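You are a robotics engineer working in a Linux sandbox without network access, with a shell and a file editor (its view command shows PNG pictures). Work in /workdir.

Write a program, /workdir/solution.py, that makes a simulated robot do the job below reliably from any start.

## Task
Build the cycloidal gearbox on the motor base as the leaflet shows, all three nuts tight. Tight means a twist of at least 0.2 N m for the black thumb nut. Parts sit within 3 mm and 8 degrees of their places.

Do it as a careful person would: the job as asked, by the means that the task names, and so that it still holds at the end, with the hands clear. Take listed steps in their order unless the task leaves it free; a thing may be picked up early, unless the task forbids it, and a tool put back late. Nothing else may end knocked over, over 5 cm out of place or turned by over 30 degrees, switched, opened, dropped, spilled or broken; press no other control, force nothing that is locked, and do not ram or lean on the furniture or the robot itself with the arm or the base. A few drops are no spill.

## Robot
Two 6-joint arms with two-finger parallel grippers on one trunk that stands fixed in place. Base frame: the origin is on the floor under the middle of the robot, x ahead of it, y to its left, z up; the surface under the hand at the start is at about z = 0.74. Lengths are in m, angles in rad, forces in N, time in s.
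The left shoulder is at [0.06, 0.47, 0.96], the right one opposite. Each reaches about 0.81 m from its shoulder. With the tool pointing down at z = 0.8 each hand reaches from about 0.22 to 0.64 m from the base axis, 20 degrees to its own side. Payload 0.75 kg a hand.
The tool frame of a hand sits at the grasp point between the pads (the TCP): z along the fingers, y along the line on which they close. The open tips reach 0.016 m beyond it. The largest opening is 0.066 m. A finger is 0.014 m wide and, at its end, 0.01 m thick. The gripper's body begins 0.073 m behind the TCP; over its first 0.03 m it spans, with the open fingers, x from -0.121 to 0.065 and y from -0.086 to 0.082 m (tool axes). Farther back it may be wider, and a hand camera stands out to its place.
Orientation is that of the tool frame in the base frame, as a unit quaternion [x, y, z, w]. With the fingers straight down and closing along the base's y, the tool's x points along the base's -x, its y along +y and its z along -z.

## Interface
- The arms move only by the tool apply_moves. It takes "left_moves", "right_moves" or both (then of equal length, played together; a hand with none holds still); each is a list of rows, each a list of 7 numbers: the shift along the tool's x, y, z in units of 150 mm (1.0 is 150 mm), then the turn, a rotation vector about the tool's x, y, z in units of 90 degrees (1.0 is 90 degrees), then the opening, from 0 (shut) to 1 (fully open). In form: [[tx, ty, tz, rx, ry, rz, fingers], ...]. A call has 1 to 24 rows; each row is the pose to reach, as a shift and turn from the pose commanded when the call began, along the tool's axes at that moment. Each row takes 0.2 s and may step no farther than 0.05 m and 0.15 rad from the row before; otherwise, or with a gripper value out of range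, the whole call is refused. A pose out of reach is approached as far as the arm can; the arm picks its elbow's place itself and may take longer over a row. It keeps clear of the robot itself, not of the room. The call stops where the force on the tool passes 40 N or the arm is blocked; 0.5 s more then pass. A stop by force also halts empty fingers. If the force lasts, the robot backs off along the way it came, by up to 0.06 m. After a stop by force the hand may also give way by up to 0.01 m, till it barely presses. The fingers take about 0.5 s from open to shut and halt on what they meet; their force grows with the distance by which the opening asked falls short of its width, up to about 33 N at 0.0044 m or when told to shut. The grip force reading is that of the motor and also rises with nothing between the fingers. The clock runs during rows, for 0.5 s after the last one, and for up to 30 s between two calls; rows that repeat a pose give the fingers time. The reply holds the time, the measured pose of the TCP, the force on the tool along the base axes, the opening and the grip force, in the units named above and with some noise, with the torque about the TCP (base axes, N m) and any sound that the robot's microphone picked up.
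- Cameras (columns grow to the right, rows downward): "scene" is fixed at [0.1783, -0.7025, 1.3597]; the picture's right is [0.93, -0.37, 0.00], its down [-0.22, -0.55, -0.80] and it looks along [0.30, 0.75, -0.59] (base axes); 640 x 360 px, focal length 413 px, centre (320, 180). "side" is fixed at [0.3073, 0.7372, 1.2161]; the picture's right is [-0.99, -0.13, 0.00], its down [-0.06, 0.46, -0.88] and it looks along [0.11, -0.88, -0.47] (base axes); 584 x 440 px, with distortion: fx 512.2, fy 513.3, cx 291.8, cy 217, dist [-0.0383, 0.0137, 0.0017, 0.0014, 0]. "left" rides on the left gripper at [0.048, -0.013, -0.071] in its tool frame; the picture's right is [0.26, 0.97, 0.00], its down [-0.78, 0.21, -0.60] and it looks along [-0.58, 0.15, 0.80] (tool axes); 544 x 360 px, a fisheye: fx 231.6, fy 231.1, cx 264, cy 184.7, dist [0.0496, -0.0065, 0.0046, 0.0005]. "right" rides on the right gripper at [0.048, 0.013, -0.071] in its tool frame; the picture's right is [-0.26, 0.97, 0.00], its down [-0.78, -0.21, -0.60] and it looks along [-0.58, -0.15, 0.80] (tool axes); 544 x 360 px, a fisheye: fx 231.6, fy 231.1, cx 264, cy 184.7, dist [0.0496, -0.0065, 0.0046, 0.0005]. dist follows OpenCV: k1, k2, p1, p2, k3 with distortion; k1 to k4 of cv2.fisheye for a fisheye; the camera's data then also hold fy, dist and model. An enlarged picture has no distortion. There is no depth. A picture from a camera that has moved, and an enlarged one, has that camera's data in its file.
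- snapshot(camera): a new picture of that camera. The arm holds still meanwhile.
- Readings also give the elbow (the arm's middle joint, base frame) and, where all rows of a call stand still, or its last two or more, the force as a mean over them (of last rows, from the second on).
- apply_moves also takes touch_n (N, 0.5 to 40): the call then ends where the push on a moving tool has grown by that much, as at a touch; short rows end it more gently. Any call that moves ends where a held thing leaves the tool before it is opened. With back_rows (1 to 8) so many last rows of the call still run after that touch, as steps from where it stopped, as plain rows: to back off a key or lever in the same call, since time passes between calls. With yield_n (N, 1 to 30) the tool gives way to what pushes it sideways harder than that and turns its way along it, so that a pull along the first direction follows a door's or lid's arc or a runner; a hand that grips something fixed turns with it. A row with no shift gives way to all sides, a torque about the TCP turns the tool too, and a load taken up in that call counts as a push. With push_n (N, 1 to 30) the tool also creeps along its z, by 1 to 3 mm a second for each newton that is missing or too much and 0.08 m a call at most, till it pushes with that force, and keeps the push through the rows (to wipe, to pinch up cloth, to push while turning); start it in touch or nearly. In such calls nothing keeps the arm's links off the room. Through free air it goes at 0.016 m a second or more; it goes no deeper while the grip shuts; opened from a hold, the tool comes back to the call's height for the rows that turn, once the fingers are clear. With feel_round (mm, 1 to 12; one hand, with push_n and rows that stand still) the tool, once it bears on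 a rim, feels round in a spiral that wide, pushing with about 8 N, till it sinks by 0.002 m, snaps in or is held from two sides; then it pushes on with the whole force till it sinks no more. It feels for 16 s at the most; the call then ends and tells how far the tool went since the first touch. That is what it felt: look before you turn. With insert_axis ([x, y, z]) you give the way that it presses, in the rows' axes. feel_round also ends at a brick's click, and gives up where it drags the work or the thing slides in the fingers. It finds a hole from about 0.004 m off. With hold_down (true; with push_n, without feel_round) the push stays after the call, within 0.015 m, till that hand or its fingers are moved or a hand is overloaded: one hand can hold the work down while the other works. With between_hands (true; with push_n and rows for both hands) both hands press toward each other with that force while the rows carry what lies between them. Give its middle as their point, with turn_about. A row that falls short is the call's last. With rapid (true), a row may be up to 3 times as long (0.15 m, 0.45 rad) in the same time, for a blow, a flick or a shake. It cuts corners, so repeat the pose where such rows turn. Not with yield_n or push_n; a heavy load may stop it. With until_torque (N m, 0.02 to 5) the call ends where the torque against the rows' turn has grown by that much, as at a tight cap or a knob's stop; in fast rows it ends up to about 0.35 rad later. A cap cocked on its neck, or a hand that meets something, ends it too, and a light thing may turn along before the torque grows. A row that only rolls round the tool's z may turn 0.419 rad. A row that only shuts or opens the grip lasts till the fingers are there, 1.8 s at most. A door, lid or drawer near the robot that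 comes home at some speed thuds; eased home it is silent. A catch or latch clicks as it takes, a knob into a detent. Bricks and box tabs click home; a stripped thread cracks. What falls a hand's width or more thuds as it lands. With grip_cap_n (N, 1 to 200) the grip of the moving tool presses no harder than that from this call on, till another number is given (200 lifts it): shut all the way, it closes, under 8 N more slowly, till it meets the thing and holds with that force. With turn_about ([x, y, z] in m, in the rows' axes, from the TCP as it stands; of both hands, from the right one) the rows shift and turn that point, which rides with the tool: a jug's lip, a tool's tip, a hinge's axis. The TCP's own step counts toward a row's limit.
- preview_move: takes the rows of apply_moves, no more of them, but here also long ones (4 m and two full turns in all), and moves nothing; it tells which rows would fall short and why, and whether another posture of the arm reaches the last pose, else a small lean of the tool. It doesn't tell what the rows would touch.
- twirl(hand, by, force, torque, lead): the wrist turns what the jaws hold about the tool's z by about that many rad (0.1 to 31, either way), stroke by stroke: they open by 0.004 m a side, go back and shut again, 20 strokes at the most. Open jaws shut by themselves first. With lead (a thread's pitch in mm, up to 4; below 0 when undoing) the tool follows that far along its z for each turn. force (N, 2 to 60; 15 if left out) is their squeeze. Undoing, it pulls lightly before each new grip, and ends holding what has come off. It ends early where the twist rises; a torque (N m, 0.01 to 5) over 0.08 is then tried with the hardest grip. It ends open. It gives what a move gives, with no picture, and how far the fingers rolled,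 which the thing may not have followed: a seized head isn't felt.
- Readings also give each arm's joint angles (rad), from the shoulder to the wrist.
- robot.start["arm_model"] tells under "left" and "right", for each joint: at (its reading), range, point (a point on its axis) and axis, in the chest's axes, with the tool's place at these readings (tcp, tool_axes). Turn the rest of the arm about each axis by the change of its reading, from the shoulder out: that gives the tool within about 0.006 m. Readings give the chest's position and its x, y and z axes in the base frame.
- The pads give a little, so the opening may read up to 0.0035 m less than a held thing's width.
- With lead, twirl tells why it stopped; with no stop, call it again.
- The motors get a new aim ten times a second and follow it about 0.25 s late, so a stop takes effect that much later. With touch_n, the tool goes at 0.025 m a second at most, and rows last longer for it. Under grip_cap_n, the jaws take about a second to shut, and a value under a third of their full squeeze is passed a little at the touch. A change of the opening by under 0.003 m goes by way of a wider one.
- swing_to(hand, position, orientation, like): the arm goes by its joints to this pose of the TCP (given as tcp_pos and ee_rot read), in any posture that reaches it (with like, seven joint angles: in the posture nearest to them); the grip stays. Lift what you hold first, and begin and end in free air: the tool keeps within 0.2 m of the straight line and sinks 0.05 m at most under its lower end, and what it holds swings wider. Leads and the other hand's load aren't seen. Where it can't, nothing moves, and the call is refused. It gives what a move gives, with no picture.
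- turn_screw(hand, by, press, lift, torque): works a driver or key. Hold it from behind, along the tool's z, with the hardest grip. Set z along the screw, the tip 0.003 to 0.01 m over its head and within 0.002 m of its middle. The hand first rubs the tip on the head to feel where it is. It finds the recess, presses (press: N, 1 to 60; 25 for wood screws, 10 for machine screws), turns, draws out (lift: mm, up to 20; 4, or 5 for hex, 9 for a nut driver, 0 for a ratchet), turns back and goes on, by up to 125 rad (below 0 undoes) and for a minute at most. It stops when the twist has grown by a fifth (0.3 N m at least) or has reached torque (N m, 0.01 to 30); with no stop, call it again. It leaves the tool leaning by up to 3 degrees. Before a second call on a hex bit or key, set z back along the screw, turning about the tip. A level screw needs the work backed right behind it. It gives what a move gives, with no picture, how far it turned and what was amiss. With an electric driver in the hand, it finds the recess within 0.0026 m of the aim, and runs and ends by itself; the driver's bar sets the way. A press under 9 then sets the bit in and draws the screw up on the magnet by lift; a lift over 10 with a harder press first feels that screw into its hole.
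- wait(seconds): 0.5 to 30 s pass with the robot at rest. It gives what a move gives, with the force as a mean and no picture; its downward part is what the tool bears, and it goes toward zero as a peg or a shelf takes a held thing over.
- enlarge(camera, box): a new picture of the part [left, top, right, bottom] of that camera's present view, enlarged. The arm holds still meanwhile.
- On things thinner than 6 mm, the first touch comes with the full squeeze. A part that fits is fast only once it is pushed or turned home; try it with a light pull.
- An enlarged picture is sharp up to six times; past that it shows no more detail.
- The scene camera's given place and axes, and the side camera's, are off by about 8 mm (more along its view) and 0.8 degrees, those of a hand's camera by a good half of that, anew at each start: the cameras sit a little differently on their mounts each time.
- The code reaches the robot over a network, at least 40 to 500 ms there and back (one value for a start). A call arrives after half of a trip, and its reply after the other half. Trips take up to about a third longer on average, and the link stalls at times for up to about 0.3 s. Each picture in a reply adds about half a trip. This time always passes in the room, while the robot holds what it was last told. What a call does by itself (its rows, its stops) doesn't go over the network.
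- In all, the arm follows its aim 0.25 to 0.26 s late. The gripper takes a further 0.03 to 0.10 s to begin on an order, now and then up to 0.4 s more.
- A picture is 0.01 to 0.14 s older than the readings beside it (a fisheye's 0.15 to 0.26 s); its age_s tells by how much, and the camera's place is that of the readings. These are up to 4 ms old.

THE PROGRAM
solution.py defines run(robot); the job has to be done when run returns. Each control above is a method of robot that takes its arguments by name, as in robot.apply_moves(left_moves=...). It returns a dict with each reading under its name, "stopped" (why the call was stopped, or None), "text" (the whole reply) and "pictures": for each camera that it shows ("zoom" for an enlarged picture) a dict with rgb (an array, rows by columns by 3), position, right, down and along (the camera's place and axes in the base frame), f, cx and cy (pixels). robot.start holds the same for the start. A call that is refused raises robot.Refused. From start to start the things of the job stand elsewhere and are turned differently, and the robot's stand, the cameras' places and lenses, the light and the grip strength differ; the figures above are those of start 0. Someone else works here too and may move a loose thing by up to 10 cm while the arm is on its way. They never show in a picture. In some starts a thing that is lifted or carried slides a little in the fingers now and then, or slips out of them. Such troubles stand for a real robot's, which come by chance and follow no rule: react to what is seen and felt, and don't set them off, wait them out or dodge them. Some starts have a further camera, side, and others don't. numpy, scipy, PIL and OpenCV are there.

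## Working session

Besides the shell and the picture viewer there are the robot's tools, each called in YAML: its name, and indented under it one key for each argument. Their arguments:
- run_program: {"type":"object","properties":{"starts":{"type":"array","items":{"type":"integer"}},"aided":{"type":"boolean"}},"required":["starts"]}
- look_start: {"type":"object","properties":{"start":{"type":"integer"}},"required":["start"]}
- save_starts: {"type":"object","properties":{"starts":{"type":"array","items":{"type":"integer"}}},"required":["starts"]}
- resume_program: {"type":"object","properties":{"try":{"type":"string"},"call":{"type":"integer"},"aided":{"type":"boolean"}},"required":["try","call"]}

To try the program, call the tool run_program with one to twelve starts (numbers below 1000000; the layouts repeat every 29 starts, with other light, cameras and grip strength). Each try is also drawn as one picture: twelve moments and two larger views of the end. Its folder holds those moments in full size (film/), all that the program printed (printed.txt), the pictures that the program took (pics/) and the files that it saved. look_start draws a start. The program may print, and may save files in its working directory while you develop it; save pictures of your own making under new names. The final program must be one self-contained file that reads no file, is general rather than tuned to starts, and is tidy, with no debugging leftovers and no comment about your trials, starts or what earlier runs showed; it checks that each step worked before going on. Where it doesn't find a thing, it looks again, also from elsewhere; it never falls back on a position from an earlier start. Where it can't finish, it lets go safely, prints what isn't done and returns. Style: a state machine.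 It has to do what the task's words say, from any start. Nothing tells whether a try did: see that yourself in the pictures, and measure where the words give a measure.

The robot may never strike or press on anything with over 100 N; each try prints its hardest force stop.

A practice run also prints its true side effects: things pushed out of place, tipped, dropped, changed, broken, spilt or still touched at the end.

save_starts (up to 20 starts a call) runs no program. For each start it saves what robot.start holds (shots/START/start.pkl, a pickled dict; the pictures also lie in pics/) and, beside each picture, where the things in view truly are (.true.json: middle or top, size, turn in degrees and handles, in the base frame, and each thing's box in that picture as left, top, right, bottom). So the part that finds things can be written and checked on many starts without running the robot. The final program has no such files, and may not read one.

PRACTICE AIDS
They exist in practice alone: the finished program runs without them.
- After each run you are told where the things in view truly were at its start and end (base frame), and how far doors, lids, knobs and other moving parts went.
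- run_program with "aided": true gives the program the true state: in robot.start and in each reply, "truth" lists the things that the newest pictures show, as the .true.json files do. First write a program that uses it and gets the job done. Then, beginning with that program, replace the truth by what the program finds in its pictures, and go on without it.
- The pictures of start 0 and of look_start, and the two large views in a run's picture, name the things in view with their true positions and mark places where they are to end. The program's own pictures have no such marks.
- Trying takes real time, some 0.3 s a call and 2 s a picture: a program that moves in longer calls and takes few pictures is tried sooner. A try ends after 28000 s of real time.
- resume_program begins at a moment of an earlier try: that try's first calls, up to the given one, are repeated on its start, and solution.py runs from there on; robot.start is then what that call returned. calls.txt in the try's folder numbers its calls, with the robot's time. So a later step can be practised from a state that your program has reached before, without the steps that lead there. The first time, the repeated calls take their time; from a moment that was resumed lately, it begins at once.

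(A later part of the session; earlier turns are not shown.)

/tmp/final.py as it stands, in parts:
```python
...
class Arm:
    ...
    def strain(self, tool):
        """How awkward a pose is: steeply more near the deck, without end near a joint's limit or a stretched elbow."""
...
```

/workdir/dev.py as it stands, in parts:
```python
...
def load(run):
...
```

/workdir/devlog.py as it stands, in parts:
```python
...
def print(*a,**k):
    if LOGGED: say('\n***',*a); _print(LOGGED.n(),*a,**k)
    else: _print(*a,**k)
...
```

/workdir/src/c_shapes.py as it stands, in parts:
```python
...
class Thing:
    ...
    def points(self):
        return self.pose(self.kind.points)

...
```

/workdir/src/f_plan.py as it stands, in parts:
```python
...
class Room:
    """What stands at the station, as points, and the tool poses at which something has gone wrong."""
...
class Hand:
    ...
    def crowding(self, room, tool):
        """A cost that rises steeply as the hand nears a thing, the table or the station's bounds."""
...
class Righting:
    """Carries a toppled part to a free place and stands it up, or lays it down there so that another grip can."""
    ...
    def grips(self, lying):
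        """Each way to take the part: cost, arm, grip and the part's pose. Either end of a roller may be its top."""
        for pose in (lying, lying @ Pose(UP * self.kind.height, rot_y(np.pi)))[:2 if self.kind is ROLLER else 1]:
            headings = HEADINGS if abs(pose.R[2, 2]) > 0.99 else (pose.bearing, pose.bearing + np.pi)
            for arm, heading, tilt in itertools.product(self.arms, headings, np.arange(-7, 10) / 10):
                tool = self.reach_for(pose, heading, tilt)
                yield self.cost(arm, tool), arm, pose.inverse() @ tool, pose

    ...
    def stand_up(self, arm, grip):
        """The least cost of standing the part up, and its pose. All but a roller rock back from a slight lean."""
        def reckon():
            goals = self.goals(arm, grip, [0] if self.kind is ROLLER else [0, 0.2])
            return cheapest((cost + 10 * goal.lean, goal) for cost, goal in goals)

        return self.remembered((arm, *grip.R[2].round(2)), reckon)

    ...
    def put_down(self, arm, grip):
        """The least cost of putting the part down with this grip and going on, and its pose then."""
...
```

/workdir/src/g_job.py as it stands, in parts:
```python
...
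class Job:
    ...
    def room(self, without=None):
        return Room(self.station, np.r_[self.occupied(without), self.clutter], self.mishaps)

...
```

run_program:
  starts: [28,29,30,31]

```text
start 28: the program ran to its end; ended at 1824 s after 901 calls; force stops 0; side effects: none; picture: runs/047_start28/film.png
truly, at the start (base frame, m): brass cam middle [0.291, -0.061, 0.751], turned 155.0 degrees; steel roller middle [0.492, 0.246, 0.758], turned 179.0 degrees; steel roller middle [0.571, 0.175, 0.758], turned -135.0 degrees; steel roller middle [0.288, 0.156, 0.758], turned 7.0 degrees; steel roller middle [0.409, 0.168, 0.758], turned 22.0 degrees; steel roller middle [0.3, 0.104, 0.758], turned -29.0 degrees; steel roller middle [0.314, -0.108, 0.758], turned 92.0 degrees; steel roller middle [0.557, 0.005, 0.758], turned 140.0 degrees; green lobed disc middle [0.365, 0.372, 0.751], turned -179.0 degrees; purple output flange middle [0.641, 0.171, 0.768], turned 86.0 degrees; clear cover middle [0.529, -0.179, 0.75], turned 137.0 degrees; black thumb nut middle [0.297, -0.15, 0.748], turned -126.0 degrees; black thumb nut middle [0.284, 0.037, 0.748], turned -82.0 degrees; black thumb nut middle [0.405, -0.139, 0.748], turned 150.0 degrees; roller holder middle [0.34, 0.22, 0.749], turned -90.0 degrees; motor base middle [0.455, 0.03, 0.795], turned -90.0 degrees
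truly, at the end (base frame, m): brass cam middle [0.464, 0.035, 0.815], turned -79.0 degrees; steel roller middle [0.441, 0.013, 0.812], turned 157.0 degrees; steel roller middle [0.494, 0.049, 0.812], turned -138.0 degrees; steel roller middle [0.444, 0.065, 0.812], turned -19.0 degrees; steel roller middle [0.43, 0.04, 0.812], turned 45.0 degrees; steel roller middle [0.473, 0.069, 0.812], turned 10.0 degrees; steel roller middle [0.468, 0.005, 0.812], turned 88.0 degrees; steel roller middle [0.492, 0.021, 0.812], turned 66.0 degrees; green lobed disc middle [0.464, 0.036, 0.815], turned 159.0 degrees; purple output flange middle [0.463, 0.038, 0.834], turned 99.0 degrees; clear cover middle [0.458, 0.026, 0.842], turned 159.0 degrees; black thumb nut middle [0.52, 0.046, 0.846], turned -175.0 degrees; black thumb nut middle [0.427, 0.083, 0.846], turned -165.0 degrees; black thumb nut middle [0.442, -0.017, 0.846], turned 130.0 degrees; brass collet middle [0.335, -0.44, 0.766], turned -90.0 degrees; blue lock pin middle [0.331, 0.508, 0.755], turned -90.0 degrees
532 A nut is tight, at a twist of 0.34 N m.
666 A nut is tight, at a twist of 0.35 N m.
899 A nut is tight, at a twist of 0.35 N m.
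901 The gearbox is built and its three nuts are tight.
901 calls 901 real 3173 s

start 29: the program ran to its end; ended at 1476 s after 741 calls; force stops 0; side effects: none; picture: runs/047_start29/film.png
truly, at the start (base frame, m): brass cam middle [0.54, 0.023, 0.751], turned -177.0 degrees; steel roller middle [0.558, 0.071, 0.758], turned 154.0 degrees; steel roller middle [0.594, -0.047, 0.758], turned -143.0 degrees; steel roller middle [0.372, 0.137, 0.758], turned 85.0 degrees; steel roller middle [0.263, 0.263, 0.758], turned 33.0 degrees; steel roller middle [0.471, 0.227, 0.758], turned -117.0 degrees; steel roller middle [0.456, 0.162, 0.758], turned 78.0 degrees; steel roller middle [0.307, -0.178, 0.758], turned 161.0 degrees; green lobed disc middle [0.571, 0.144, 0.751], turned 97.0 degrees; purple output flange middle [0.585, 0.218, 0.768], turned 169.0 degrees; clear cover middle [0.553, -0.266, 0.75], turned -169.0 degrees; black thumb nut middle [0.274, -0.278, 0.748], turned -58.0 degrees; black thumb nut middle [0.232, -0.179, 0.748], turned 15.0 degrees; black thumb nut middle [0.407, -0.147, 0.748], turned 166.0 degrees; roller holder middle [0.29, 0.17, 0.749], turned -90.0 degrees; orange fingertip middle [0.385, 0.37, 0.753], turned -90.0 degrees
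truly, at the end (base frame, m): brass cam middle [0.4, -0.023, 0.815], turned -98.0 degrees; steel roller middle [0.433, -0.018, 0.812], turned 125.0 degrees; steel roller middle [0.422, -0.045, 0.812], turned -71.0 degrees; steel roller middle [0.369, -0.009, 0.812], turned 76.0 degrees; steel roller middle [0.39, 0.01, 0.812], turned 85.0 degrees; steel roller middle [0.418, 0.006, 0.812], turned -116.0 degrees; steel roller middle [0.371, -0.038, 0.812], turned 48.0 degrees; steel roller middle [0.395, -0.054, 0.812], turned 174.0 degrees; green lobed disc middle [0.4, -0.022, 0.815], turned 21.0 degrees; purple output flange middle [0.4, -0.021, 0.834], turned 141.0 degrees; clear cover middle [0.413, -0.022, 0.842], turned -98.0 degrees; black thumb nut middle [0.364, -0.067, 0.846], turned -149.0 degrees; black thumb nut middle [0.457, -0.029, 0.846], turned -171.0 degrees; black thumb nut middle [0.378, 0.033, 0.846], turned 133.0 degrees; brass collet middle [0.285, -0.49, 0.766], turned -90.0 degrees; blue lock pin middle [0.281, 0.458, 0.755], turned -90.0 degrees
255 Setback: the disc is not where it was seen
500 A nut is tight, at a twist of 0.46 N m.
619 A nut is tight, at a twist of 0.51 N m.
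739 A nut is tight, at a twist of 0.43 N m.
741 The gearbox is built and its three nuts are tight.
741 calls 741 real 2660 s

start 30: the program ran to its end; ended at 2196 s after 797 calls; force stops 0; side effects: none; picture: runs/047_start30/film.png
truly, at the start (base frame, m): brass cam middle [0.395, 0.187, 0.751], turned -9.0 degrees; steel roller middle [0.421, 0.047, 0.758], turned -21.0 degrees; steel roller middle [0.349, -0.094, 0.758], turned 104.0 degrees; steel roller middle [0.511, -0.057, 0.758], turned -37.0 degrees; steel roller middle [0.272, -0.18, 0.758], turned 145.0 degrees; steel roller middle [0.5, 0.144, 0.758], turned -124.0 degrees; steel roller middle [0.335, -0.139, 0.758], turned 30.0 degrees; steel roller middle [0.366, 0.145, 0.758], turned 5.0 degrees; green lobed disc middle [0.498, 0.023, 0.751], turned -16.0 degrees; purple output flange middle [0.627, -0.075, 0.768], turned -115.0 degrees; clear cover middle [0.596, -0.332, 0.75], turned 164.0 degrees; black thumb nut middle [0.565, -0.21, 0.748], turned 62.0 degrees; black thumb nut middle [0.461, -0.323, 0.748], turned -64.0 degrees; black thumb nut middle [0.343, -0.329, 0.748], turned 63.0 degrees; roller holder middle [0.34, 0.02, 0.749], turned -90.0 degrees; orange fingertip middle [0.435, 0.22, 0.753], turned -90.0 degrees
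truly, at the end (base frame, m): brass cam middle [0.455, -0.172, 0.815], turned -88.0 degrees; steel roller middle [0.487, -0.163, 0.812], turned -131.0 degrees; steel roller middle [0.43, -0.191, 0.812], turned 124.0 degrees; steel roller middle [0.481, -0.191, 0.812], turned -26.0 degrees; steel roller middle [0.423, -0.163, 0.812], turned 176.0 degrees; steel roller middle [0.441, -0.141, 0.812], turned 67.0 degrees; steel roller middle [0.469, -0.141, 0.812], turned 11.0 degrees; steel roller middle [0.455, -0.203, 0.812], turned 46.0 degrees; green lobed disc middle [0.456, -0.172, 0.815], turned -150.0 degrees; purple output flange middle [0.543, -0.225, 0.76], turned 73.0 degrees; clear cover middle [0.596, -0.332, 0.75], turned 164.0 degrees; black thumb nut middle [0.566, -0.253, 0.748], turned 15.0 degrees; black thumb nut middle [0.461, -0.323, 0.748], turned -64.0 degrees; black thumb nut middle [0.343, -0.329, 0.748], turned 63.0 degrees; blue lock pin middle [0.331, 0.308, 0.755], turned -90.0 degrees; pin rest middle [0.333, 0.33, 0.748], turned -90.0 degrees
325 Setback: stopped in row 11 (right hand): the held thing left the tool; the commanded pose is now the measured one
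380 Setback: the fingers of the right hand do not get round the part
422 Setback: there is no room to grip the fallen flange
458 Setback: there is no room to grip the fallen flange
494 Setback: no flange is found
531 Setback: no flange is found
567 Setback: no flange is found
604 Setback: no flange is found
641 Setback: no flange is found
677 Setback: no flange is found
717 Setback: the flange is not where it was seen
754 Setback: there is no room to grip the fallen flange
790 Setback: no flange is found
797 Not done: 1 x flange, 1 x cover, 3 x nut
797 calls 797 real 4098 s

start 31: the program ran to its end; ended at 2073 s after 1028 calls; force stops 0; side effects: none; picture: runs/047_start31/film.png
truly, at the start (base frame, m): brass cam middle [0.29, -0.073, 0.751], turned 2.0 degrees; steel roller middle [0.563, 0.045, 0.758], turned -54.0 degrees; steel roller middle [0.445, 0.192, 0.758], turned 160.0 degrees; steel roller middle [0.354, -0.099, 0.758], turned -62.0 degrees; steel roller middle [0.442, -0.214, 0.758], turned -56.0 degrees; steel roller middle [0.518, 0.142, 0.758], turned -152.0 degrees; steel roller middle [0.404, 0.184, 0.758], turned -136.0 degrees; steel roller middle [0.455, 0.123, 0.758], turned 133.0 degrees; green lobed disc middle [0.442, 0.277, 0.751], turned -116.0 degrees; purple output flange middle [0.638, 0.107, 0.768], turned -82.0 degrees; clear cover middle [0.574, -0.16, 0.75], turned 18.0 degrees; black thumb nut middle [0.396, -0.162, 0.748], turned 53.0 degrees; black thumb nut middle [0.624, -0.054, 0.748], turned 171.0 degrees; black thumb nut middle [0.293, 0.032, 0.748], turned -11.0 degrees; roller holder middle [0.34, 0.22, 0.749], turned -90.0 degrees; motor base middle [0.455, 0.03, 0.795], turned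 -90.0 degrees
truly, at the end (base frame, m): brass cam middle [0.461, 0.026, 0.815], turned -93.0 degrees; steel roller middle [0.493, 0.033, 0.812], turned -26.0 degrees; steel roller middle [0.485, 0.005, 0.812], turned 111.0 degrees; steel roller middle [0.433, 0.009, 0.812], turned -45.0 degrees; steel roller middle [0.458, -0.005, 0.812], turned -61.0 degrees; steel roller middle [0.477, 0.056, 0.812], turned -158.0 degrees; steel roller middle [0.449, 0.058, 0.812], turned -124.0 degrees; steel roller middle [0.429, 0.037, 0.812], turned 165.0 degrees; green lobed disc middle [0.461, 0.026, 0.815], turned -154.0 degrees; purple output flange middle [0.461, 0.028, 0.834], turned -93.0 degrees; clear cover middle [0.456, 0.04, 0.842], turned 26.0 degrees; black thumb nut middle [0.428, -0.02, 0.846], turned 20.0 degrees; black thumb nut middle [0.518, 0.023, 0.846], turned -103.0 degrees; black thumb nut middle [0.435, 0.08, 0.846], turned -29.0 degrees; brass collet middle [0.335, -0.44, 0.766], turned -90.0 degrees; blue lock pin middle [0.331, 0.508, 0.755], turned -90.0 degrees
64 Setback: the cam is not where it was seen
269 Setback: no roller is found
559 A nut is tight, at a twist of 0.34 N m.
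728 A nut is tight, at a twist of 0.33 N m.
763 Setback: stopped in row 6 (left hand): the held thing left the tool; the commanded pose is now the measured one
1026 A nut is tight, at a twist of 0.34 N m.
1028 The gearbox is built and its three nuts are tight.
1028 calls 1028 real 3741 s
```

```bash
cd /workdir; awk '/approach flange/{f=1} f' runs/047_start30/trace.txt | cut -c1-520 | head -70; cat q7.py q9.py
```

```text
  313 t1169 approach flange [ 0.624 -0.073] look 0.79 (-1.0,-0.2,2.2,10.9) plan right tilt 0.52 cost 0.9 
  316 t1181 take go (-2.9,-2.6,-5.8) look 0.85 (-0.3,-0.2,-0.2,0.9) go (-2.7,-1.7,-5.5) go (1.7,0.9,2.3) go (-0.2,-0.1,-0.2) w18.6 go (-1.1,-0.4,-3.1) 
  323 t1194 bring hand 0.75 (0.1,-0.2,-0.2,4.4,-8.0) seat 1.2 
*** Setback: stopped in row 11 (right hand): the held thing left the tool; the commanded pose is now the measured one 
  325 t1201 recover w8.0 
  329 t1205 survey 
  363 t1292 search_gearbox ongear 0.40/636 (-0.7,-1.9,-3.9) lean 0.14 
  363 t1447 take_stock [('co', 0.598, -0.318), ('flL', 0.531, -0.242), ('nu', 0.46, -0.323), ('nu', 0.342, -0.329), ('nu', 0.562, -0.208)] 
363 t1486 choose rplan right tilt 0.20 cost 50.5 
  364 t1518 approach flange [ 0.531 -0.242] look 0.81 L1.98 (1.3,-1.7,1.4,-95.6) look 0.35 (1.1,-0.6,0.4,81.6) look 0.32 L1.42 (-1.0,-0.1,4.0,-71.7) look 0.31 L1.36 (-3.8,-1.7,2.9,25.7) look 0.81 L1.98 (1.6,-1.8,1.4,-84.7) look 0.24 L1.88 (0.2,0.5,-5.3,-719.7) rplan right tilt 0.80 cost 31.8 look 0.84 L2.00 (-0.5,-1.0,-0.5,-6.5) look 0.30 (0.4,1.2,-1.2,906.9) look 0.40 L1.53 (3.3,3.0,-4.2,-14.2) look 0.41 L1.30 (2.8,2.6,-6.2,123.6) look 0.62 L2.06 (1.0,-0.7,0.6,-144.0) look 0.26 L1.96 (0.8,-1.1,-0.7,-385.5) rplan r
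  373 t1589 take go (-0.4,-0.7,-1.4) look 0.82 L1.98 (-0.1,-0.1,-0.0,0.7) go (3.4,2.3,21.0) go (4.7,3.3,21.2) go (8.0,6.2,24.6) go (7.6,6.1,24.8) go (7.5,6.0,24.9) 
*** Setback: the fingers of the right hand do not get round the part 
  380 t1633 recover 
  383 t1640 survey 
  418 t1726 take_stock [('co', 0.599, -0.318), ('flL', 0.532, -0.243), ('nu', 0.46, -0.323), ('nu', 0.342, -0.329), ('nu', 0.562, -0.208)] 
418 t1748 choose rplan right tilt 0.80 cost 36.3 
  419 t1772 approach flange [ 0.532 -0.243] look 0.83 L2.00 (-7.1,-2.5,0.1,-92.3) look 0.28 (-0.1,0.1,0.4,-8.1) look 0.36 L1.54 (0.5,1.0,-1.7,36.5) look 0.37 L1.29 (0.1,-1.9,-5.9,95.0) look 0.83 L2.00 (0.7,-2.1,0.1,-113.1) look 0.28 L1.93 (2.5,0.1,-2.1,-374.5) 
*** Setback: there is no room to grip the fallen flange 
  422 t1785 recover 
  425 t1792 survey 
  458 t1869 take_stock [('co', 0.598, -0.317), ('flL', 0.525, -0.246), ('nu', 0.46, -0.323), ('nu', 0.342, -0.329), ('nu', 0.562, -0.208)] 
458 t1893 choose 
*** Setback: there is no room to grip the fallen flange 
  458 t1894 recover 
  461 t1910 survey 
  494 t1980 search_gearbox ongear 0.38/654 (-0.3,-1.3,-4.8) lean 0.10 
  494 t2084 take_stock [('co', 0.598, -0.318), ('nu', 0.46, -0.323), ('nu', 0.342, -0.329), ('nu', 0.562, -0.208)] 
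494 t2107 choose 
*** Setback: no flange is found 
  494 t2107 recover 
  497 t2122 survey 
  531 t2180 search_gearbox ongear 0.38/660 (0.4,-0.7,-2.4) lean 0.07 
  531 t2288 take_stock [('co', 0.598, -0.318), ('nu', 0.46, -0.323), ('nu', 0.342, -0.329), ('nu', 0.562, -0.208)] 
531 t2313 choose 
*** Setback: no flange is found 
  531 t2313 recover 
  534 t2334 survey 
  567 t2394 search_gearbox ongear 0.39/632 (0.1,-1.0,-5.0) lean 0.09 
  567 t2504 take_stock [('co', 0.598, -0.318), ('nu', 0.46, -0.323), ('nu', 0.342, -0.329), ('nu', 0.562, -0.208)] 
567 t2530 choose 
*** Setback: no flange is found 
  567 t2531 recover 
  570 t2544 survey 
  604 t2605 search_gearbox ongear 0.38/646 (0.6,-0.9,-5.4) lean 0.06 
  604 t2728 take_stock [('co', 0.599, -0.318), ('nu', 0.46, -0.323), ('nu', 0.342, -0.329), ('nu', 0.562, -0.208)] 
604 t2758 choose 
*** Setback: no flange is found 
  604 t2759 recover 
  607 t2775 survey 
  641 t2850 search_gearbox ongear 0.39/630 (0.1,-1.0,-5.1) lean 0.08 
  641 t2973 take_stock [('co', 0.598, -0.318), ('nu', 0.46, -0.323), ('nu', 0.342, -0.329), ('nu', 0.562, -0.208)] 
641 t2999 choose 
*** Setback: no flange is found 
  641 t2999 recover 
  644 t3019 survey 
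  677 t3095 search_gearbox ongear 0.42/614 (-0.0,-0.6,-5.1) lean 0.12 
  677 t3281 take_stock [('co', 0.598, -0.318), ('nu', 0.46, -0.323), ('nu', 0.342, -0.329), ('nu', 0.562, -0.208)] 
677 t3317 choose 
*** Setback: no flange is found 
  677 t3317 recover 
  680 t3334 survey 
  714 t3419 search_gearbox ongear 0.40/639 (-1.2,-2.6,-3.4) lean 0.16 
  714 t3535 take_stock [('co', 0.598, -0.317), ('fl', 0.364, 0.069), ('nu', 0.46, -0.323), ('nu', 0.342, -0.329), ('nu', 0.562, -0.208)] 
714 t3562 choose plan right tilt 0.25 cost 0.2 
  714 t3565 approach flange [0.364 0.069] look 0.12 (-18.0,-4.7,1.7,631.7) look 0.11 (-3.6,0.0,-0.7,578.6) look 0.15 L1.49 (0.4,0.1,0.5,120.7) look 0.12 L1.49 (1.8,2.0,-4.6,-13.6) look 0.21 L2.05 (1.9,-1.1,-1.2,-342.5) look 0.14 L2.06 (-2.0,0.7,1.0,-262.1) 
*** Setback: the flange is not where it was seen 
  717 t3597 recover 
  720 t3604 survey 
  754 t3688 search_gearbox ongear 0.40/648 (-1.6,0.5,-3.5) lean 0.13 
  754 t3815 take_stock [('co', 0.598, -0.318), ('flL', 0.523, -0.241), ('nu', 0.46, -0.323), ('nu', 0.342, -0.329), ('nu', 0.564, -0.252)] 
from dev import *
run='runs/'+sys.argv[1]; lo,hi=int(sys.argv[2]),int(sys.argv[3]); tags=sys.argv[4].split(',') if len(sys.argv)>4 else ['look','hand','seated']
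V=[v for v in noted(run,tags) if lo<=v.call<=hi]
mont([shot(v,320,r=max(0.032,v.note['items'][-1][0].radius*1.3)) for v in V],'/tmp/a.png',min(5,len(V)))
from dev import *
# best look per picture
run='runs/'+sys.argv[1]; V={}
for v in noted(run,['look']):
    if any(int(a)<=v.call<=int(b) for a,b in zip(sys.argv[2::2],sys.argv[3::2])) and (v.call not in V or v.note['score']>V[v.call].note['score']): V[v.call]=v
ims=[]
for v in V.values():
    im=shot(v,300,r=0.04); cv2.putText(im,'%.2f'%v.note['score'],(2,28),0,.45,(0,255,255)); ims.append(im)
mont(ims,'/tmp/a.png',min(5,len(ims)))
```

View /workdir/runs/047_start30/film.png

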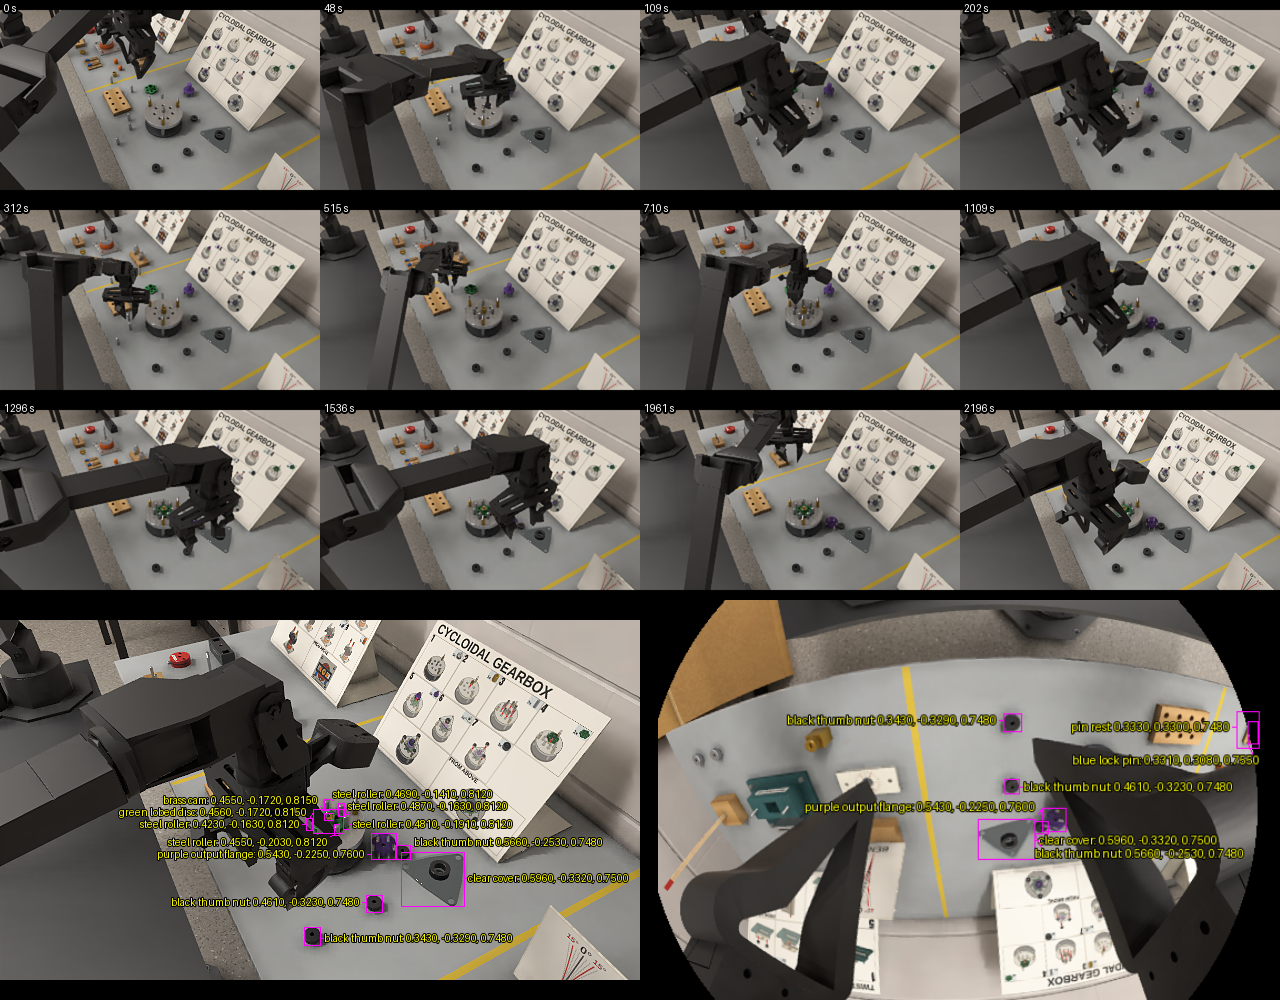

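```bash
cd /workdir && python3 q9.py 047_start30 364 424 754 760; sed -n 30,175p src/c_shapes.py; ls runs/047_start30/*.pkl; grep -n "rplan" runs/047_start30/trace.txt | grep -o "rplan [a-z]* tilt [-0-9.]* cost [0-9.]*"
```

```text
    for mouth, flat, face in (([(7, 22), (5.25, 22), (0, 21)], 3.4, UP), ([(0, 1), (5.75, 0), (7, 0)], 3.75, -UP)):
        radius, z = mouth[1]
        corner = np.arccos(flat / radius)
        ends = polar(radius, np.array([-corner, corner])) + [ECCENTRIC, 0]
        shape.turned(mouth, (ECCENTRIC, 0), (corner, 2 * np.pi - corner)).line([*ends[0], z], [*ends[1], z], face, face)
    return shape


def disc_shape():
    """A lobe points along +x."""
    angles = np.arange(144) * np.pi / 72
    shape = Shape().prism(polar(27.4 + 1.96 * np.cos(6 * angles) - 0.24 * np.cos(12 * angles), angles), 0.7, 9.7)
    shape.solid((0, 0), 25, 0, 10).turned([(13, 10), (11.9, 10), (11.9, 21.8), (9.3, 21.8), (9.3, 15)])
    for hole in polar(18.5, LOBES):
        shape.turned([(9, 9.7), (4.95, 9.7), (4.95, 5)], hole)
    return shape


def flange_shape():
    """A pin stands on +x."""
    shape = Shape().turned([(0, 20.7), (23, 20.7), (23, 24.7), (9.95, 25), (9.95, 54.5), (8.5, 56), (0, 56)])
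    for pin in polar(18.5, LOBES):
        shape.turned([(1.5, 0), (2.5, 1), (2.5, 20.5)], pin)
    return shape


def cover_shape():
    """A corner points along +x. The plate is clear, so that its lower edges show all round."""
    outline = []
    for post in POSTS:
        heading = np.arctan2(post[1], post[0])
        outline += [*(post + polar(9.7, heading + np.linspace(-0.95, 0.95, 9))), polar(41.9, heading + np.pi / 3)]
    shape = Shape(1.5).prism(np.array(outline), 0, 6)
    shape.creases[:, 3] = UP
    for post in POSTS:
        shape.turned([(9, 6), (3.6, 6), (3.6, 2)], post).turned([(9, 0), (5.3, 0), (0, 0)], post)
    return shape.turned([(30, 6), (17.8, 6), (17.8, 19.6), (10.8, 20), (10.8, 6)])


def nut_shape():
    return Shape(0.8).turned([(3.3, 5), (3.3, 0.4), (7.4, 0.4), (7.4, 6.8), (12.8, 6.8),
                              (12.8, 16.2), (3.3, 16.6), (3.3, 10)])


def rings(drums, spacing=0.007):
    """Points on the tops and sides of upright cylinders."""
    points = []
    for x, y, radius, foot, top in drums:
        for r in np.arange(radius, 0, -0.012):
            count = int(2 * np.pi * r / spacing) + 4
            ring = [x, y] + polar(r, np.arange(count) * 2 * np.pi / count)
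            heights = np.linspace(top, foot, int((top - foot) / spacing) + 2)[:5] if r == radius else [top]
            points += [np.c_[ring, np.full(count, z)] for z in heights]
    return np.concatenate(points)


class Kind:
    """A kind of part. Given in mm: its bulk as upright cylinders, and where the fingertips grip it.

    symmetry is how many of its turns look alike, 0 for a round part. tint is its tone less the table's, clarity the
    least strength of its edges from afar, and share the least share of them that shows from near. rests are the leans
    at which it can lie after a fall."""

    def __init__(self, name, shape, drums, grip_radius, grip_height, symmetry, tint, clarity, share, rests=()):
        self.name, self.shape, self.symmetry, self.rests = name, shape, symmetry, rests
        self.tint, self.clarity, self.share = np.array(tint), clarity, share
        self.points = rings(np.array(drums) * MM)
        self.radius, self.height = length(self.points[:, :2]).max(), self.points[:, 2].max()
        self.grip_width, self.grip_height = 2 * grip_radius * MM, grip_height * MM
        self.size = max(self.radius, self.height / 2)

    def middle(self, pose):
        return pose(UP * self.height / 2)

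    def spins(self, step):
        """Turns about its axis that show it in every way."""
        return [Pose(R=rot_z(angle)) for angle in np.arange(0, 2 * np.pi / (self.symmetry or 1000), step)]

    def attitudes(self, step, heading=np.pi):
        """The axes that it can rest in, in groups. A roller's ends are alike: its top is the one toward a heading."""
        yield [np.eye(3)]
        for lean in self.rests:
            if lean == np.pi:
                yield [rot_y(lean)]
                continue
            for middle in (heading,) if self is ROLLER else (heading, heading + np.pi):
                yield [rot_z(middle + angle) @ rot_y(lean) for angle in np.arange(-np.pi / 2, np.pi / 2, step)]

    def footing(self, pose):
        """The point under its middle that is level with its lowest one."""
        return np.r_[self.middle(pose)[:2], min(pose.p[2], pose(self.shape.creases[:, 0])[:, 2].min())]

    def resting(self, footing, axes):
        return Pose(footing - self.footing(Pose(R=axes)), axes)

    def settled(self, pose):
        """The nearest pose in which it can rest."""
        lean = min((0, *self.rests), key=lambda rest: abs(rest - pose.lean))
        axes = turn(np.r_[polar(lean - pose.lean, pose.bearing + np.pi / 2), 0]) @ pose.R
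        return Pose(self.middle(pose) - self.middle(Pose(R=axes)), axes)


BASE = base_shape()
BASE_DRUMS = np.array([(0, 0, 68, -PLATE / MM, 0), (0, 0, 4, 0, 31)]
                      + [(*post, radius, 0, top) for post in POSTS for radius, top in ((6, 28), (3, 47))]) * MM
COVER_DRUMS = ([(0, 0, 42, 0, 6), (0, 0, 18, 6, 20)]
               + [(*post * share, radius, 0, 6) for post in POSTS for share, radius in ((0.65, 22), (1, 10))])
CAM = Kind("cam", cam_shape(), [(0, 0, 9, 0, 22)], 9, 11, 1, (-0.35, -0.55, -1.2), 0.56, 0.65, (np.pi / 2, np.pi))
ROLLER = Kind("roller", roller_shape(), [(0, 0, 5, 0, 37)], 5, 24, 0, (-0.33, -0.33, -0.33), 0.29, 0.55, (np.pi / 2,))
DISC = Kind("disc", disc_shape(), [(0, 0, 29.3, 0, 10), (0, 0, 12, 10, 22)], 12, 13.5, 6,
            (-1.1, -0.5, -0.9), 0.48, 0.55)
FLANGE = Kind("flange", flange_shape(), [(0, 0, 23, 0, 25), (0, 0, 10, 25, 56)], 10, 41, 6, (-0.55, -0.9, -0.2),
              0.3, 0.55, (1.43, 1.98))
COVER = Kind("cover", cover_shape(), COVER_DRUMS, 18, 10, 3, (-1.0, -1.0, -1.0), 0.32, 0.35)
NUT = Kind("nut", nut_shape(), [(0, 0, 13, 0, 16.5)], 13, 8, 0, (-1.0, -1.0, -1.0), 0.6, 0.65, (0.87, np.pi / 2, np.pi))
KINDS = (COVER, DISC, FLANGE, CAM, NUT, ROLLER)


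class Thing:
    """A part at a pose."""

    def __init__(self, kind, pose):
        self.kind, self.pose = kind, pose

    @property
    def toppled(self):
        return self.pose.lean > 0.4

    def points(self):
        return self.pose(self.kind.points)

    def ball(self, margin):
        return self.kind.middle(self.pose), self.kind.size + margin


class Seat:
    """Where a part belongs on the base. Given in mm: the height at which it first meets something, the one on which
    it lands beside its seat, and from how far above its place it drops in by itself."""

    def __init__(self, kind, place, height, entry, floor, drop=2.8, yaw=0.0):
        self.kind, self.entry, self.floor, self.drop = kind, entry * MM, floor * MM, drop * MM
        self.pose = Pose(np.r_[place, height] * MM, rot_z(yaw))

    def holds(self, pose):
        """Whether a part at this pose, in the base's axes, is in the seat."""
        off = self.pose.inverse() @ pose
runs/047_start30/ck_109.pkl
runs/047_start30/ck_130.pkl
runs/047_start30/ck_150.pkl
runs/047_start30/ck_170.pkl
runs/047_start30/ck_193.pkl
runs/047_start30/ck_218.pkl
runs/047_start30/ck_240.pkl
runs/047_start30/ck_261.pkl
runs/047_start30/ck_285.pkl
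runs/047_start30/ck_313.pkl
runs/047_start30/ck_325.pkl
runs/047_start30/ck_363.pkl
runs/047_start30/ck_380.pkl
runs/047_start30/ck_418.pkl
runs/047_start30/ck_422.pkl
runs/047_start30/ck_458.pkl
runs/047_start30/ck_494.pkl
runs/047_start30/ck_531.pkl
runs/047_start30/ck_567.pkl
runs/047_start30/ck_604.pkl
runs/047_start30/ck_61.pkl
runs/047_start30/ck_641.pkl
runs/047_start30/ck_677.pkl
runs/047_start30/ck_714.pkl
runs/047_start30/ck_717.pkl
runs/047_start30/ck_754.pkl
runs/047_start30/ck_790.pkl
runs/047_start30/ck_81.pkl
runs/047_start30/log.pkl
rplan right tilt 0.20 cost 50.5
rplan right tilt 0.80 cost 31.8
rplan right tilt 0.20 cost 32.0
rplan right tilt 0.20 cost 38.0
rplan right tilt 0.80 cost 36.3
```

View /tmp/a.png

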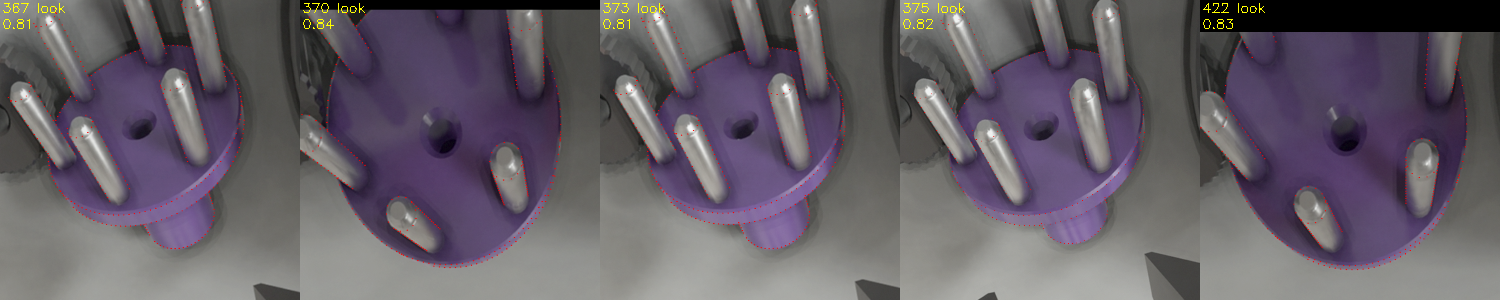

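```bash
cd /workdir && cat dev.py | head -40; sed -n 195,245p src/c_shapes.py; cat > ac1.py <<'E'
from dev import *
j=load('runs/047_start30/ck_380.pkl')
t=j.thing; print(t.pose.p,t.pose.lean,t.pose.bearing,j.base.p)
R=Righting(j.arms,j.room(without=t),t); R.room.mishaps=[]
own=Room(j.station,t.pose(t.kind.points[t.kind.points[:,2]<0.026]),[])
for c,arm,grip,pose in R.grips(t.pose):
    tool=pose@grip
    if c<np.inf: print(arm.name,'head %.2f tilt %.2f'%(np.arctan2(-tool.R[1,0],-tool.R[0,0]),np.arcsin(-tool.R[2,0])),'cost %.1f strain %.1f crowd %.1f own %.1f'%(c,arm.strain(tool),R.hand.crowding(R.room,tool),R.hand.crowding(own,tool)),'stand %.1f put %.1f'%(R.stand_up(arm,grip)[0],R.put_down(arm,grip)[0]))
print(R.places)
E
timeout 300 python3 ac1.py
```

```text
import pickle,glob,os,sys,time
for f in sorted(glob.glob('/workdir/src/[a-h]_*.py')): exec(compile(open(f).read(),f,'exec'))
exec(open('/workdir/devlog.py').read())
from mont import mont
np.set_printoptions(suppress=True,precision=4,linewidth=200)
def draw(view,items,k=1,g=0.7,solids=()):
    im=(255*(view.rgb[:,:,::-1]/255.)**g).astype(np.uint8); im=cv2.resize(im,None,fx=k,fy=k,interpolation=cv2.INTER_CUBIC)
    for n,(shape,pose) in enumerate(items):
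        for u in outline_in(view,shape,pose,solids)[1]: cv2.circle(im,tuple(np.round(((u+.5)*k-.5)*16).astype(int).tolist()),14,[(0,0,255),(0,255,255),(255,255,0),(255,0,255)][n%4],-1,cv2.LINE_AA,4)
    return im
def crop(im,view,p,r,k=1,size=500):
    u=(view.project(p)+.5)*k; R=r*view.scale(p)*k
    return cv2.warpAffine(im,np.array([[size/2/R,0,size/2-u[0]*size/2/R],[0,size/2/R,size/2-u[1]*size/2/R]]),(size,size),flags=cv2.INTER_LINEAR)
def load(run):
    d=glob.glob(f'/workdir/runs/{run:03d}_*')[0] if isinstance(run,int) else run
    log,notes=_loads(d+'/log.pkl'); fs=sorted(glob.glob(d+'/pics/*.png'),key=lambda f:int(os.path.basename(f).split('_')[0])); 
    first=[f for f in fs if os.path.basename(f).startswith('000_')]; rest=fs[len(fs)-sum(len(l[2].get('pictures') or {}) for l in log[1:]):]; i=0
    for n,(name,k,r,t) in enumerate(log):
        for cam,p in (r.get('pictures') or {}).items():
            if n==0: p['file']=d+f'/pics/000_{cam}.png'
            else: p['file']=rest[i]; i+=1
    return log,notes
def pic(log,n,cam=None):
    P=log[n][2]['pictures']; p=dict(P[cam] if cam else list(P.values())[0]); p['rgb']=cv2.imread(p['file'])[:,:,::-1]; return p
loads=_loads

def noted(run,tags=None):
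    log,notes=load(run); out=[]
    for n in notes:
        if 'view' in n and (tags is None or n['tag'] in tags):
            k=n['n']
            while not log[k][2].get('pictures'): k-=1
            v=View(pic(log,k),n['view'][0]); v.q,v.width,v.turn=n['view'][1:4]; v.note=n; v.call=k
            if len(n['view'])>4: v.covered=cv2.imdecode(n['view'][4],0)
            out.append(v)
    return out
def shot(v,size=400,items=None,r=None,k=2):
    items=items or [(getattr(s,'shape',s),p) for s,p in v.note['items']]
    kind,p=v.note['items'][-1]; h=getattr(kind,'height',0); r=r or max(getattr(kind,'radius',.068),h/2)*1.25
    im=crop(draw(v,items,k),v,p(UP*h/2),r,k,size); cv2.putText(im,'%d %s'%(v.call,v.note['tag']),(2,12),0,.45,(0,255,255)); return im
    """The pose of a base that stands on the table."""
    return Pose([place[0], place[1], TABLE + PLATE], rot_z(yaw))


# ---------------------------------------------------------------- the gripper (mm, tool axes)

TIP = np.array([2.0, 0.0, 16.0])
SPAN = 0.066


def finger_section(depth, width, side):
    """The corners of a finger's cross-section, so far behind its tip."""
    back, front = -2.5 - 0.334 * depth, 7.6 + 0.204 * depth
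    inner, outer = width / MM / 2 + 0.09 * depth, width / MM / 2 + 1.7 + 0.428 * depth
    return np.array([[x, side * y, TIP[2] - depth] for x in (back, front) for y in (inner, outer)])


def fingers_shape(width):
    shape = Shape(1.0)
    for side in (1, -1):
        tip, root = finger_section(0, width, side), finger_section(30, width, side)
        for a, b in ((tip[0], tip[2]), (tip[0], root[0]), (tip[3], root[3])):
            shape.line(a, b, ALWAYS, ALWAYS)
    return shape


def finger_hull(width, side):
    return np.r_[finger_section(0, width, side), finger_section(50, width, side)] * MM


def finger_hulls(width):
    """Convex pieces, in m, that together hold both fingers."""
    for side in (1, -1):
        yield finger_hull(width, side)
        inner, outer = side * (width / MM / 2 + 4), side * (width / MM / 2 + 25)
        yield np.array([[x, y, z]
                        for x, z in ((-20, -32), (19, -32), (31, -43), (31, -53), (21, -72), (-21, -72), (-28, -50))
                        for y in (inner, outer)]) * MM


def box_corners(xs, ys, zs):
    return np.array([[x, y, z] for x in xs for y in ys for z in zs]) * MM


# The fingers' rail, the camera, the housing opposite it, and the wrist.
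BODY = [np.r_[box_corners((-20, 20), (-76, 76), (-72, -98)), box_corners((-36, 34), (-50, 50), (-94, -98))],
        box_corners((20, 67), (-24, 24), (-71, -95)), box_corners((-115, -30), (-28, 28), (-85, -135)),
        box_corners((-38, 32), (-32, 32), (-98, -240))]
# Points all over the open hand.
SKIN = np.unique([(a + b) / 2 for piece in [*finger_hulls(SPAN), *BODY] for a in piece for b in piece], axis=0)Traceback (most recent call last):
  File "/workdir/ac1.py", line 2, in <module>
    j=load('runs/047_start30/ck_380.pkl')
  File "/workdir/dev.py", line 16, in load
    log,notes=_loads(d+'/log.pkl'); fs=sorted(glob.glob(d+'/pics/*.png'),key=lambda f:int(os.path.basename(f).split('_')[0]));
              ~~~~~~^^^^^^^^^^^^^^
  File "<string>", line 38, in _loads
NotADirectoryError: [Errno 20] Not a directory: 'runs/047_start30/ck_380.pkl/log.pkl'
```

```bash
cd /workdir && sed -i 's/^j=load(/j=loads(/' ac1.py && timeout 300 python3 ac1.py
```

```text
[ 0.5321 -0.2434  0.7718] 1.98 1.0628812207606158 [ 0.4526 -0.1692  0.804 ]
right head 1.06 tilt -0.10 cost 3873.8 strain 0.1 crowd 3873.7 own 1.1 stand inf put 5.1
right head 1.06 tilt -0.00 cost 4576.9 strain 0.0 crowd 4576.8 own 3.2 stand inf put 5.3
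right head 1.06 tilt 0.10 cost 349.9 strain 0.0 crowd 349.9 own 7.1 stand inf put 5.7
right head 1.06 tilt 0.20 cost 39.9 strain 0.0 crowd 39.9 own 6.9 stand inf put 5.7
right head 1.06 tilt 0.30 cost 40.0 strain 0.0 crowd 39.9 own 14.0 stand inf put 5.9
right head 1.06 tilt 0.40 cost 40.1 strain 0.1 crowd 39.9 own 34.1 stand inf put 6.0
right head 1.06 tilt 0.50 cost 40.3 strain 0.2 crowd 39.9 own 33.2 stand inf put 6.2
right head 1.06 tilt 0.60 cost 40.6 strain 0.4 crowd 39.9 own 32.6 stand inf put 8.3
right head 1.06 tilt 0.70 cost 39.1 strain 0.6 crowd 37.9 own 59.4 stand inf put 8.6
right head 1.06 tilt 0.80 cost 35.3 strain 0.8 crowd 33.7 own 69.3 stand inf put 8.9
right head 1.06 tilt 0.90 cost 59.4 strain 1.1 crowd 57.3 own 73.7 stand inf put 9.2
right head -2.08 tilt -0.70 cost 39.1 strain 0.6 crowd 37.9 own 62.8 stand inf put 11.0
right head -2.08 tilt -0.60 cost 38.8 strain 0.4 crowd 37.9 own 50.2 stand inf put 8.2
right head -2.08 tilt -0.50 cost 40.4 strain 0.2 crowd 39.9 own 33.2 stand inf put 7.8
right head -2.08 tilt -0.40 cost 40.3 strain 0.2 crowd 39.9 own 34.1 stand inf put 7.7
right head -2.08 tilt -0.30 cost 40.2 strain 0.2 crowd 39.9 own 34.4 stand inf put 6.0
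right head -2.08 tilt -0.20 cost 40.1 strain 0.2 crowd 39.9 own 12.0 stand inf put 5.5
right head -2.08 tilt -0.10 cost 49.9 strain 0.2 crowd 49.6 own 7.1 stand inf put 5.4
right head -2.08 tilt 0.00 cost 4386.0 strain 0.2 crowd 4385.8 own 7.5 stand inf put 5.3
right head -2.08 tilt 0.10 cost 3874.0 strain 0.2 crowd 3873.7 own 2.8 stand inf put 5.2
right head -2.08 tilt 0.20 cost 4629.0 strain 1.4 crowd 4627.0 own 0.9 stand inf put 5.1
[array([ 0.4328, -0.0092,  0.74  ]), array([ 0.3328, -0.1092,  0.74  ]), array([0.4528, 0.0708, 0.74  ]), array([ 0.5128, -0.0092,  0.74  ]), array([ 0.3128, -0.1892,  0.74  ]), array([ 0.5528, -0.0692,  0.74  ])]
```

```bash
cd /workdir && grep -E "Setback|take_stock|search_gearbox|rplan|rput|set_down" runs/047_start31/trace.txt | cut -c1-420; grep -B4 -A3 "held thing left" runs/047_start31/trace.txt | cut -c1-300; for r in runs/045_*; do echo $r; grep -A4 "approach flange" $r/trace.txt | grep -oE "rplan [a-z]+ tilt [-0-9.]+ cost [0-9.]+|rput lean [0-9.]+|look 0.[6-9][0-9] L[0-9.]+" | uniq | tr '\n' ';'; echo; done; cat z7.py z8.py
```

```text
  61 t158 take_stock [('co', 0.58, -0.175), ('di', 0.442, 0.276), ('fl', 0.639, 0.105), ('ca', 0.289, -0.073), ('nu', 0.396, -0.162), ('nu', 0.624, -0.056), ('nu', 0.293, 0.033), ('ro', 0.562, 0.044), ('ro', 0.353, -0.098), ('ro', 0.517, 0.14), ('ro', 0.405, 0.184), ('ro', 0.441, -0.215), ('ro', 0.454, 0.123)] 
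*** Setback: the cam is not where it was seen 
  102 t364 search_gearbox ongear 0.42/1010 (-0.5,-1.0,0.5) lean 0.03 
  102 t397 take_stock [('co', 0.58, -0.175), ('di', 0.443, 0.278), ('fl', 0.639, 0.107), ('caL', 0.266, -0.02), ('nu', 0.396, -0.162), ('nu', 0.624, -0.056), ('nu', 0.293, 0.033), ('ro', 0.563, 0.044), ('ro', 0.353, -0.098), ('ro', 0.441, -0.215), ('ro', 0.519, 0.142), ('ro', 0.405, 0.185), ('ro', 0.455, 0.124)] 
102 t432 choose rplan right tilt -0.70 cost 1.1 
*** Setback: no roller is found 
  307 t1148 search_gearbox ongear 0.47/259 (-31.6,46.7,-0.3) lean 0.11 
  307 t1165 take_stock [('co', 0.58, -0.175), ('di', 0.443, 0.278), ('fl', 0.638, 0.106), ('nu', 0.395, -0.162), ('nu', 0.624, -0.056), ('nu', 0.293, 0.033), ('ro', 0.447, 0.19)] 
*** Setback: stopped in row 6 (left hand): the held thing left the tool; the commanded pose is now the measured one 
  737 t2679 bring hand 0.85 (0.1,0.1,-1.0,-1.8,-0.2) seat 1.2 
  739 t2685 insert hand 0.81 (-0.2,0.1,0.4,0.6,1.3) base 0.62/1000 (-0.7,-1.7,0.6,3.4) off (0.4,2.4,24.5,0.4,-3.8,-4.8) go (-1.2,1.3,-3.4) base 0.61/1059 (0.1,0.2,0.4,-0.3) off (-1.3,1.1,10.8,-2.9,-0.3,-4.0) go (-1.5,0.7,-0.9) go (-1.0,1.3,0.6) go (-0.8,0.2,0.2) go (-0.5,-0.1,3.4) hand 0.80 (-0.0,-0
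  749 t2711 inspect base 0.62/1006 (-0.1,-0.3,0.7,1.1) seated 0.86 (-0.2,0.0,0.0,0.0) 
  750 t2713 screw base 0.56/1234 (-0.1,2.5,0.9,-2.4) seated 0.86 (-0.1,-0.0,0.2,0.0) go (1.1,2.6,-2.1) go (0.4,0.6,-1.4) go (-0.3,1.0,-2.1) w26.0 
*** Setback: stopped in row 6 (left hand): the held thing left the tool; the commanded pose is now the measured one 
  763 t2741 recover w8.2 
  767 t2745 revisit 
  768 t2748 inspect base 0.58/986 (2.0,-1.5,1.0,-50.7) seated 0.82 (-0.4,-0.2,-0.0,-0.0) 
runs/045_start12

runs/045_start4

runs/045_start5

runs/045_start9

def main(r):
    j=resumed(r,'/workdir/runs/042_start21/ck_71.pkl'); j.steps=j.steps[:1]
    go_on(j,j.recover)
class X(Job):
    extra=np.zeros((0,3)); rng=None
    def setup(s):
        s.rng=np.random.default_rng(int(abs(s.base.p[1]+s.base.p[0])*1e6)); S=s.steps; s.dropped=set()
        s.A=s.base.p[1]>-0.045
        if s.A: s.steps=[S[0],S[1],S[5],S[2],S[3],S[4]]
        else: s.dropped.add(0)
        s.done=[]
    def occupied(s,without=None): return np.r_[Job.occupied(s,without),s.extra]
    def truth(s):
        T=s.robot.last_truth; T=T.get('things',[]) if isinstance(T,dict) else T
        return [(np.round(t['centre'],3).tolist(),t['tilt']) for t in T if s.thing.kind.name in t['name'] and 'holder' not in t['name'] and (t['tilt']>5 or s.thing.kind not in (ROLLER,NUT) or t['centre'][2]>.76)]
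    def take_stock(s):
        if s.rng is None: s.setup()
        return Job.take_stock(s)
    def overlook(s,arm,m):
        for eye, heading, tilt in TABLE_EYES:
            arm.visit(arm.eye_at(m + np.multiply(eye, [1, arm.side, 1]), leaning(heading * arm.side, tilt)))
            s.views.append((arm, arm.photograph()))
            if s.thing and heading==0.3: say('TRUE',s.truth())
    def bring(s):
        if len(s.done) in s.dropped or s.thing.toppled: return Job.bring(s)
        s.dropped.add(len(s.done)); a=s.arm; mode=s.rng.choice(3,p=[.35,.45,.2])
        if mode==1:
            a.lift(0.05+0.09*s.rng.random()); d=(s.base.p-a.tool.p)*[1,1,0]; d/=length(d)
            a.play([np.r_[(d*0.012*(k+1))@a.tool.R,0,0,0] for k in range(4)],[0,1,1,1])
        else:
            if mode==2 and Job.bring(s)!=s.insert: say('stop-drop')
            a.set_width(a.width+0.01)
        a.set_width(0); print('DROP',s.thing.kind.name,mode,a.tool.p)
        raise Trouble('dropped')
    def screw(s): return s.complete
    def next(s,kind):
        s.done.append(kind)
        if kind is ROLLER and s.done.count(ROLLER)>=3:
            R=s.things(ROLLER); s.extra=np.concatenate([s.extra]+[t.points() for t in R]); s.loose=[t for t in s.loose if t not in R]; s.steps=[x for x in s.steps if x[0].kind is not ROLLER]
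        if kind is COVER or s.done.count(NUT)>=2: return s.finish
        return s.choose
    def complete(s):
        Job.complete(s); print('BUILT',s.seat.kind.name); return s.next(s.seat.kind)
    def give_up(s):
        s.back_off(); kind=s.steps[0][0].kind; print('SKIP',kind.name)
        if kind not in (ROLLER,NUT,CAM) or s.held: return Job.give_up(s)
        s.steps[0].pop(); s.steps=[x for x in s.steps if x]; s.setbacks=0; s.held=None; s.unchecked=False; return s.next(kind)
SETBACKS_PER_PART=4
def main(r):
    X(r).run()
```

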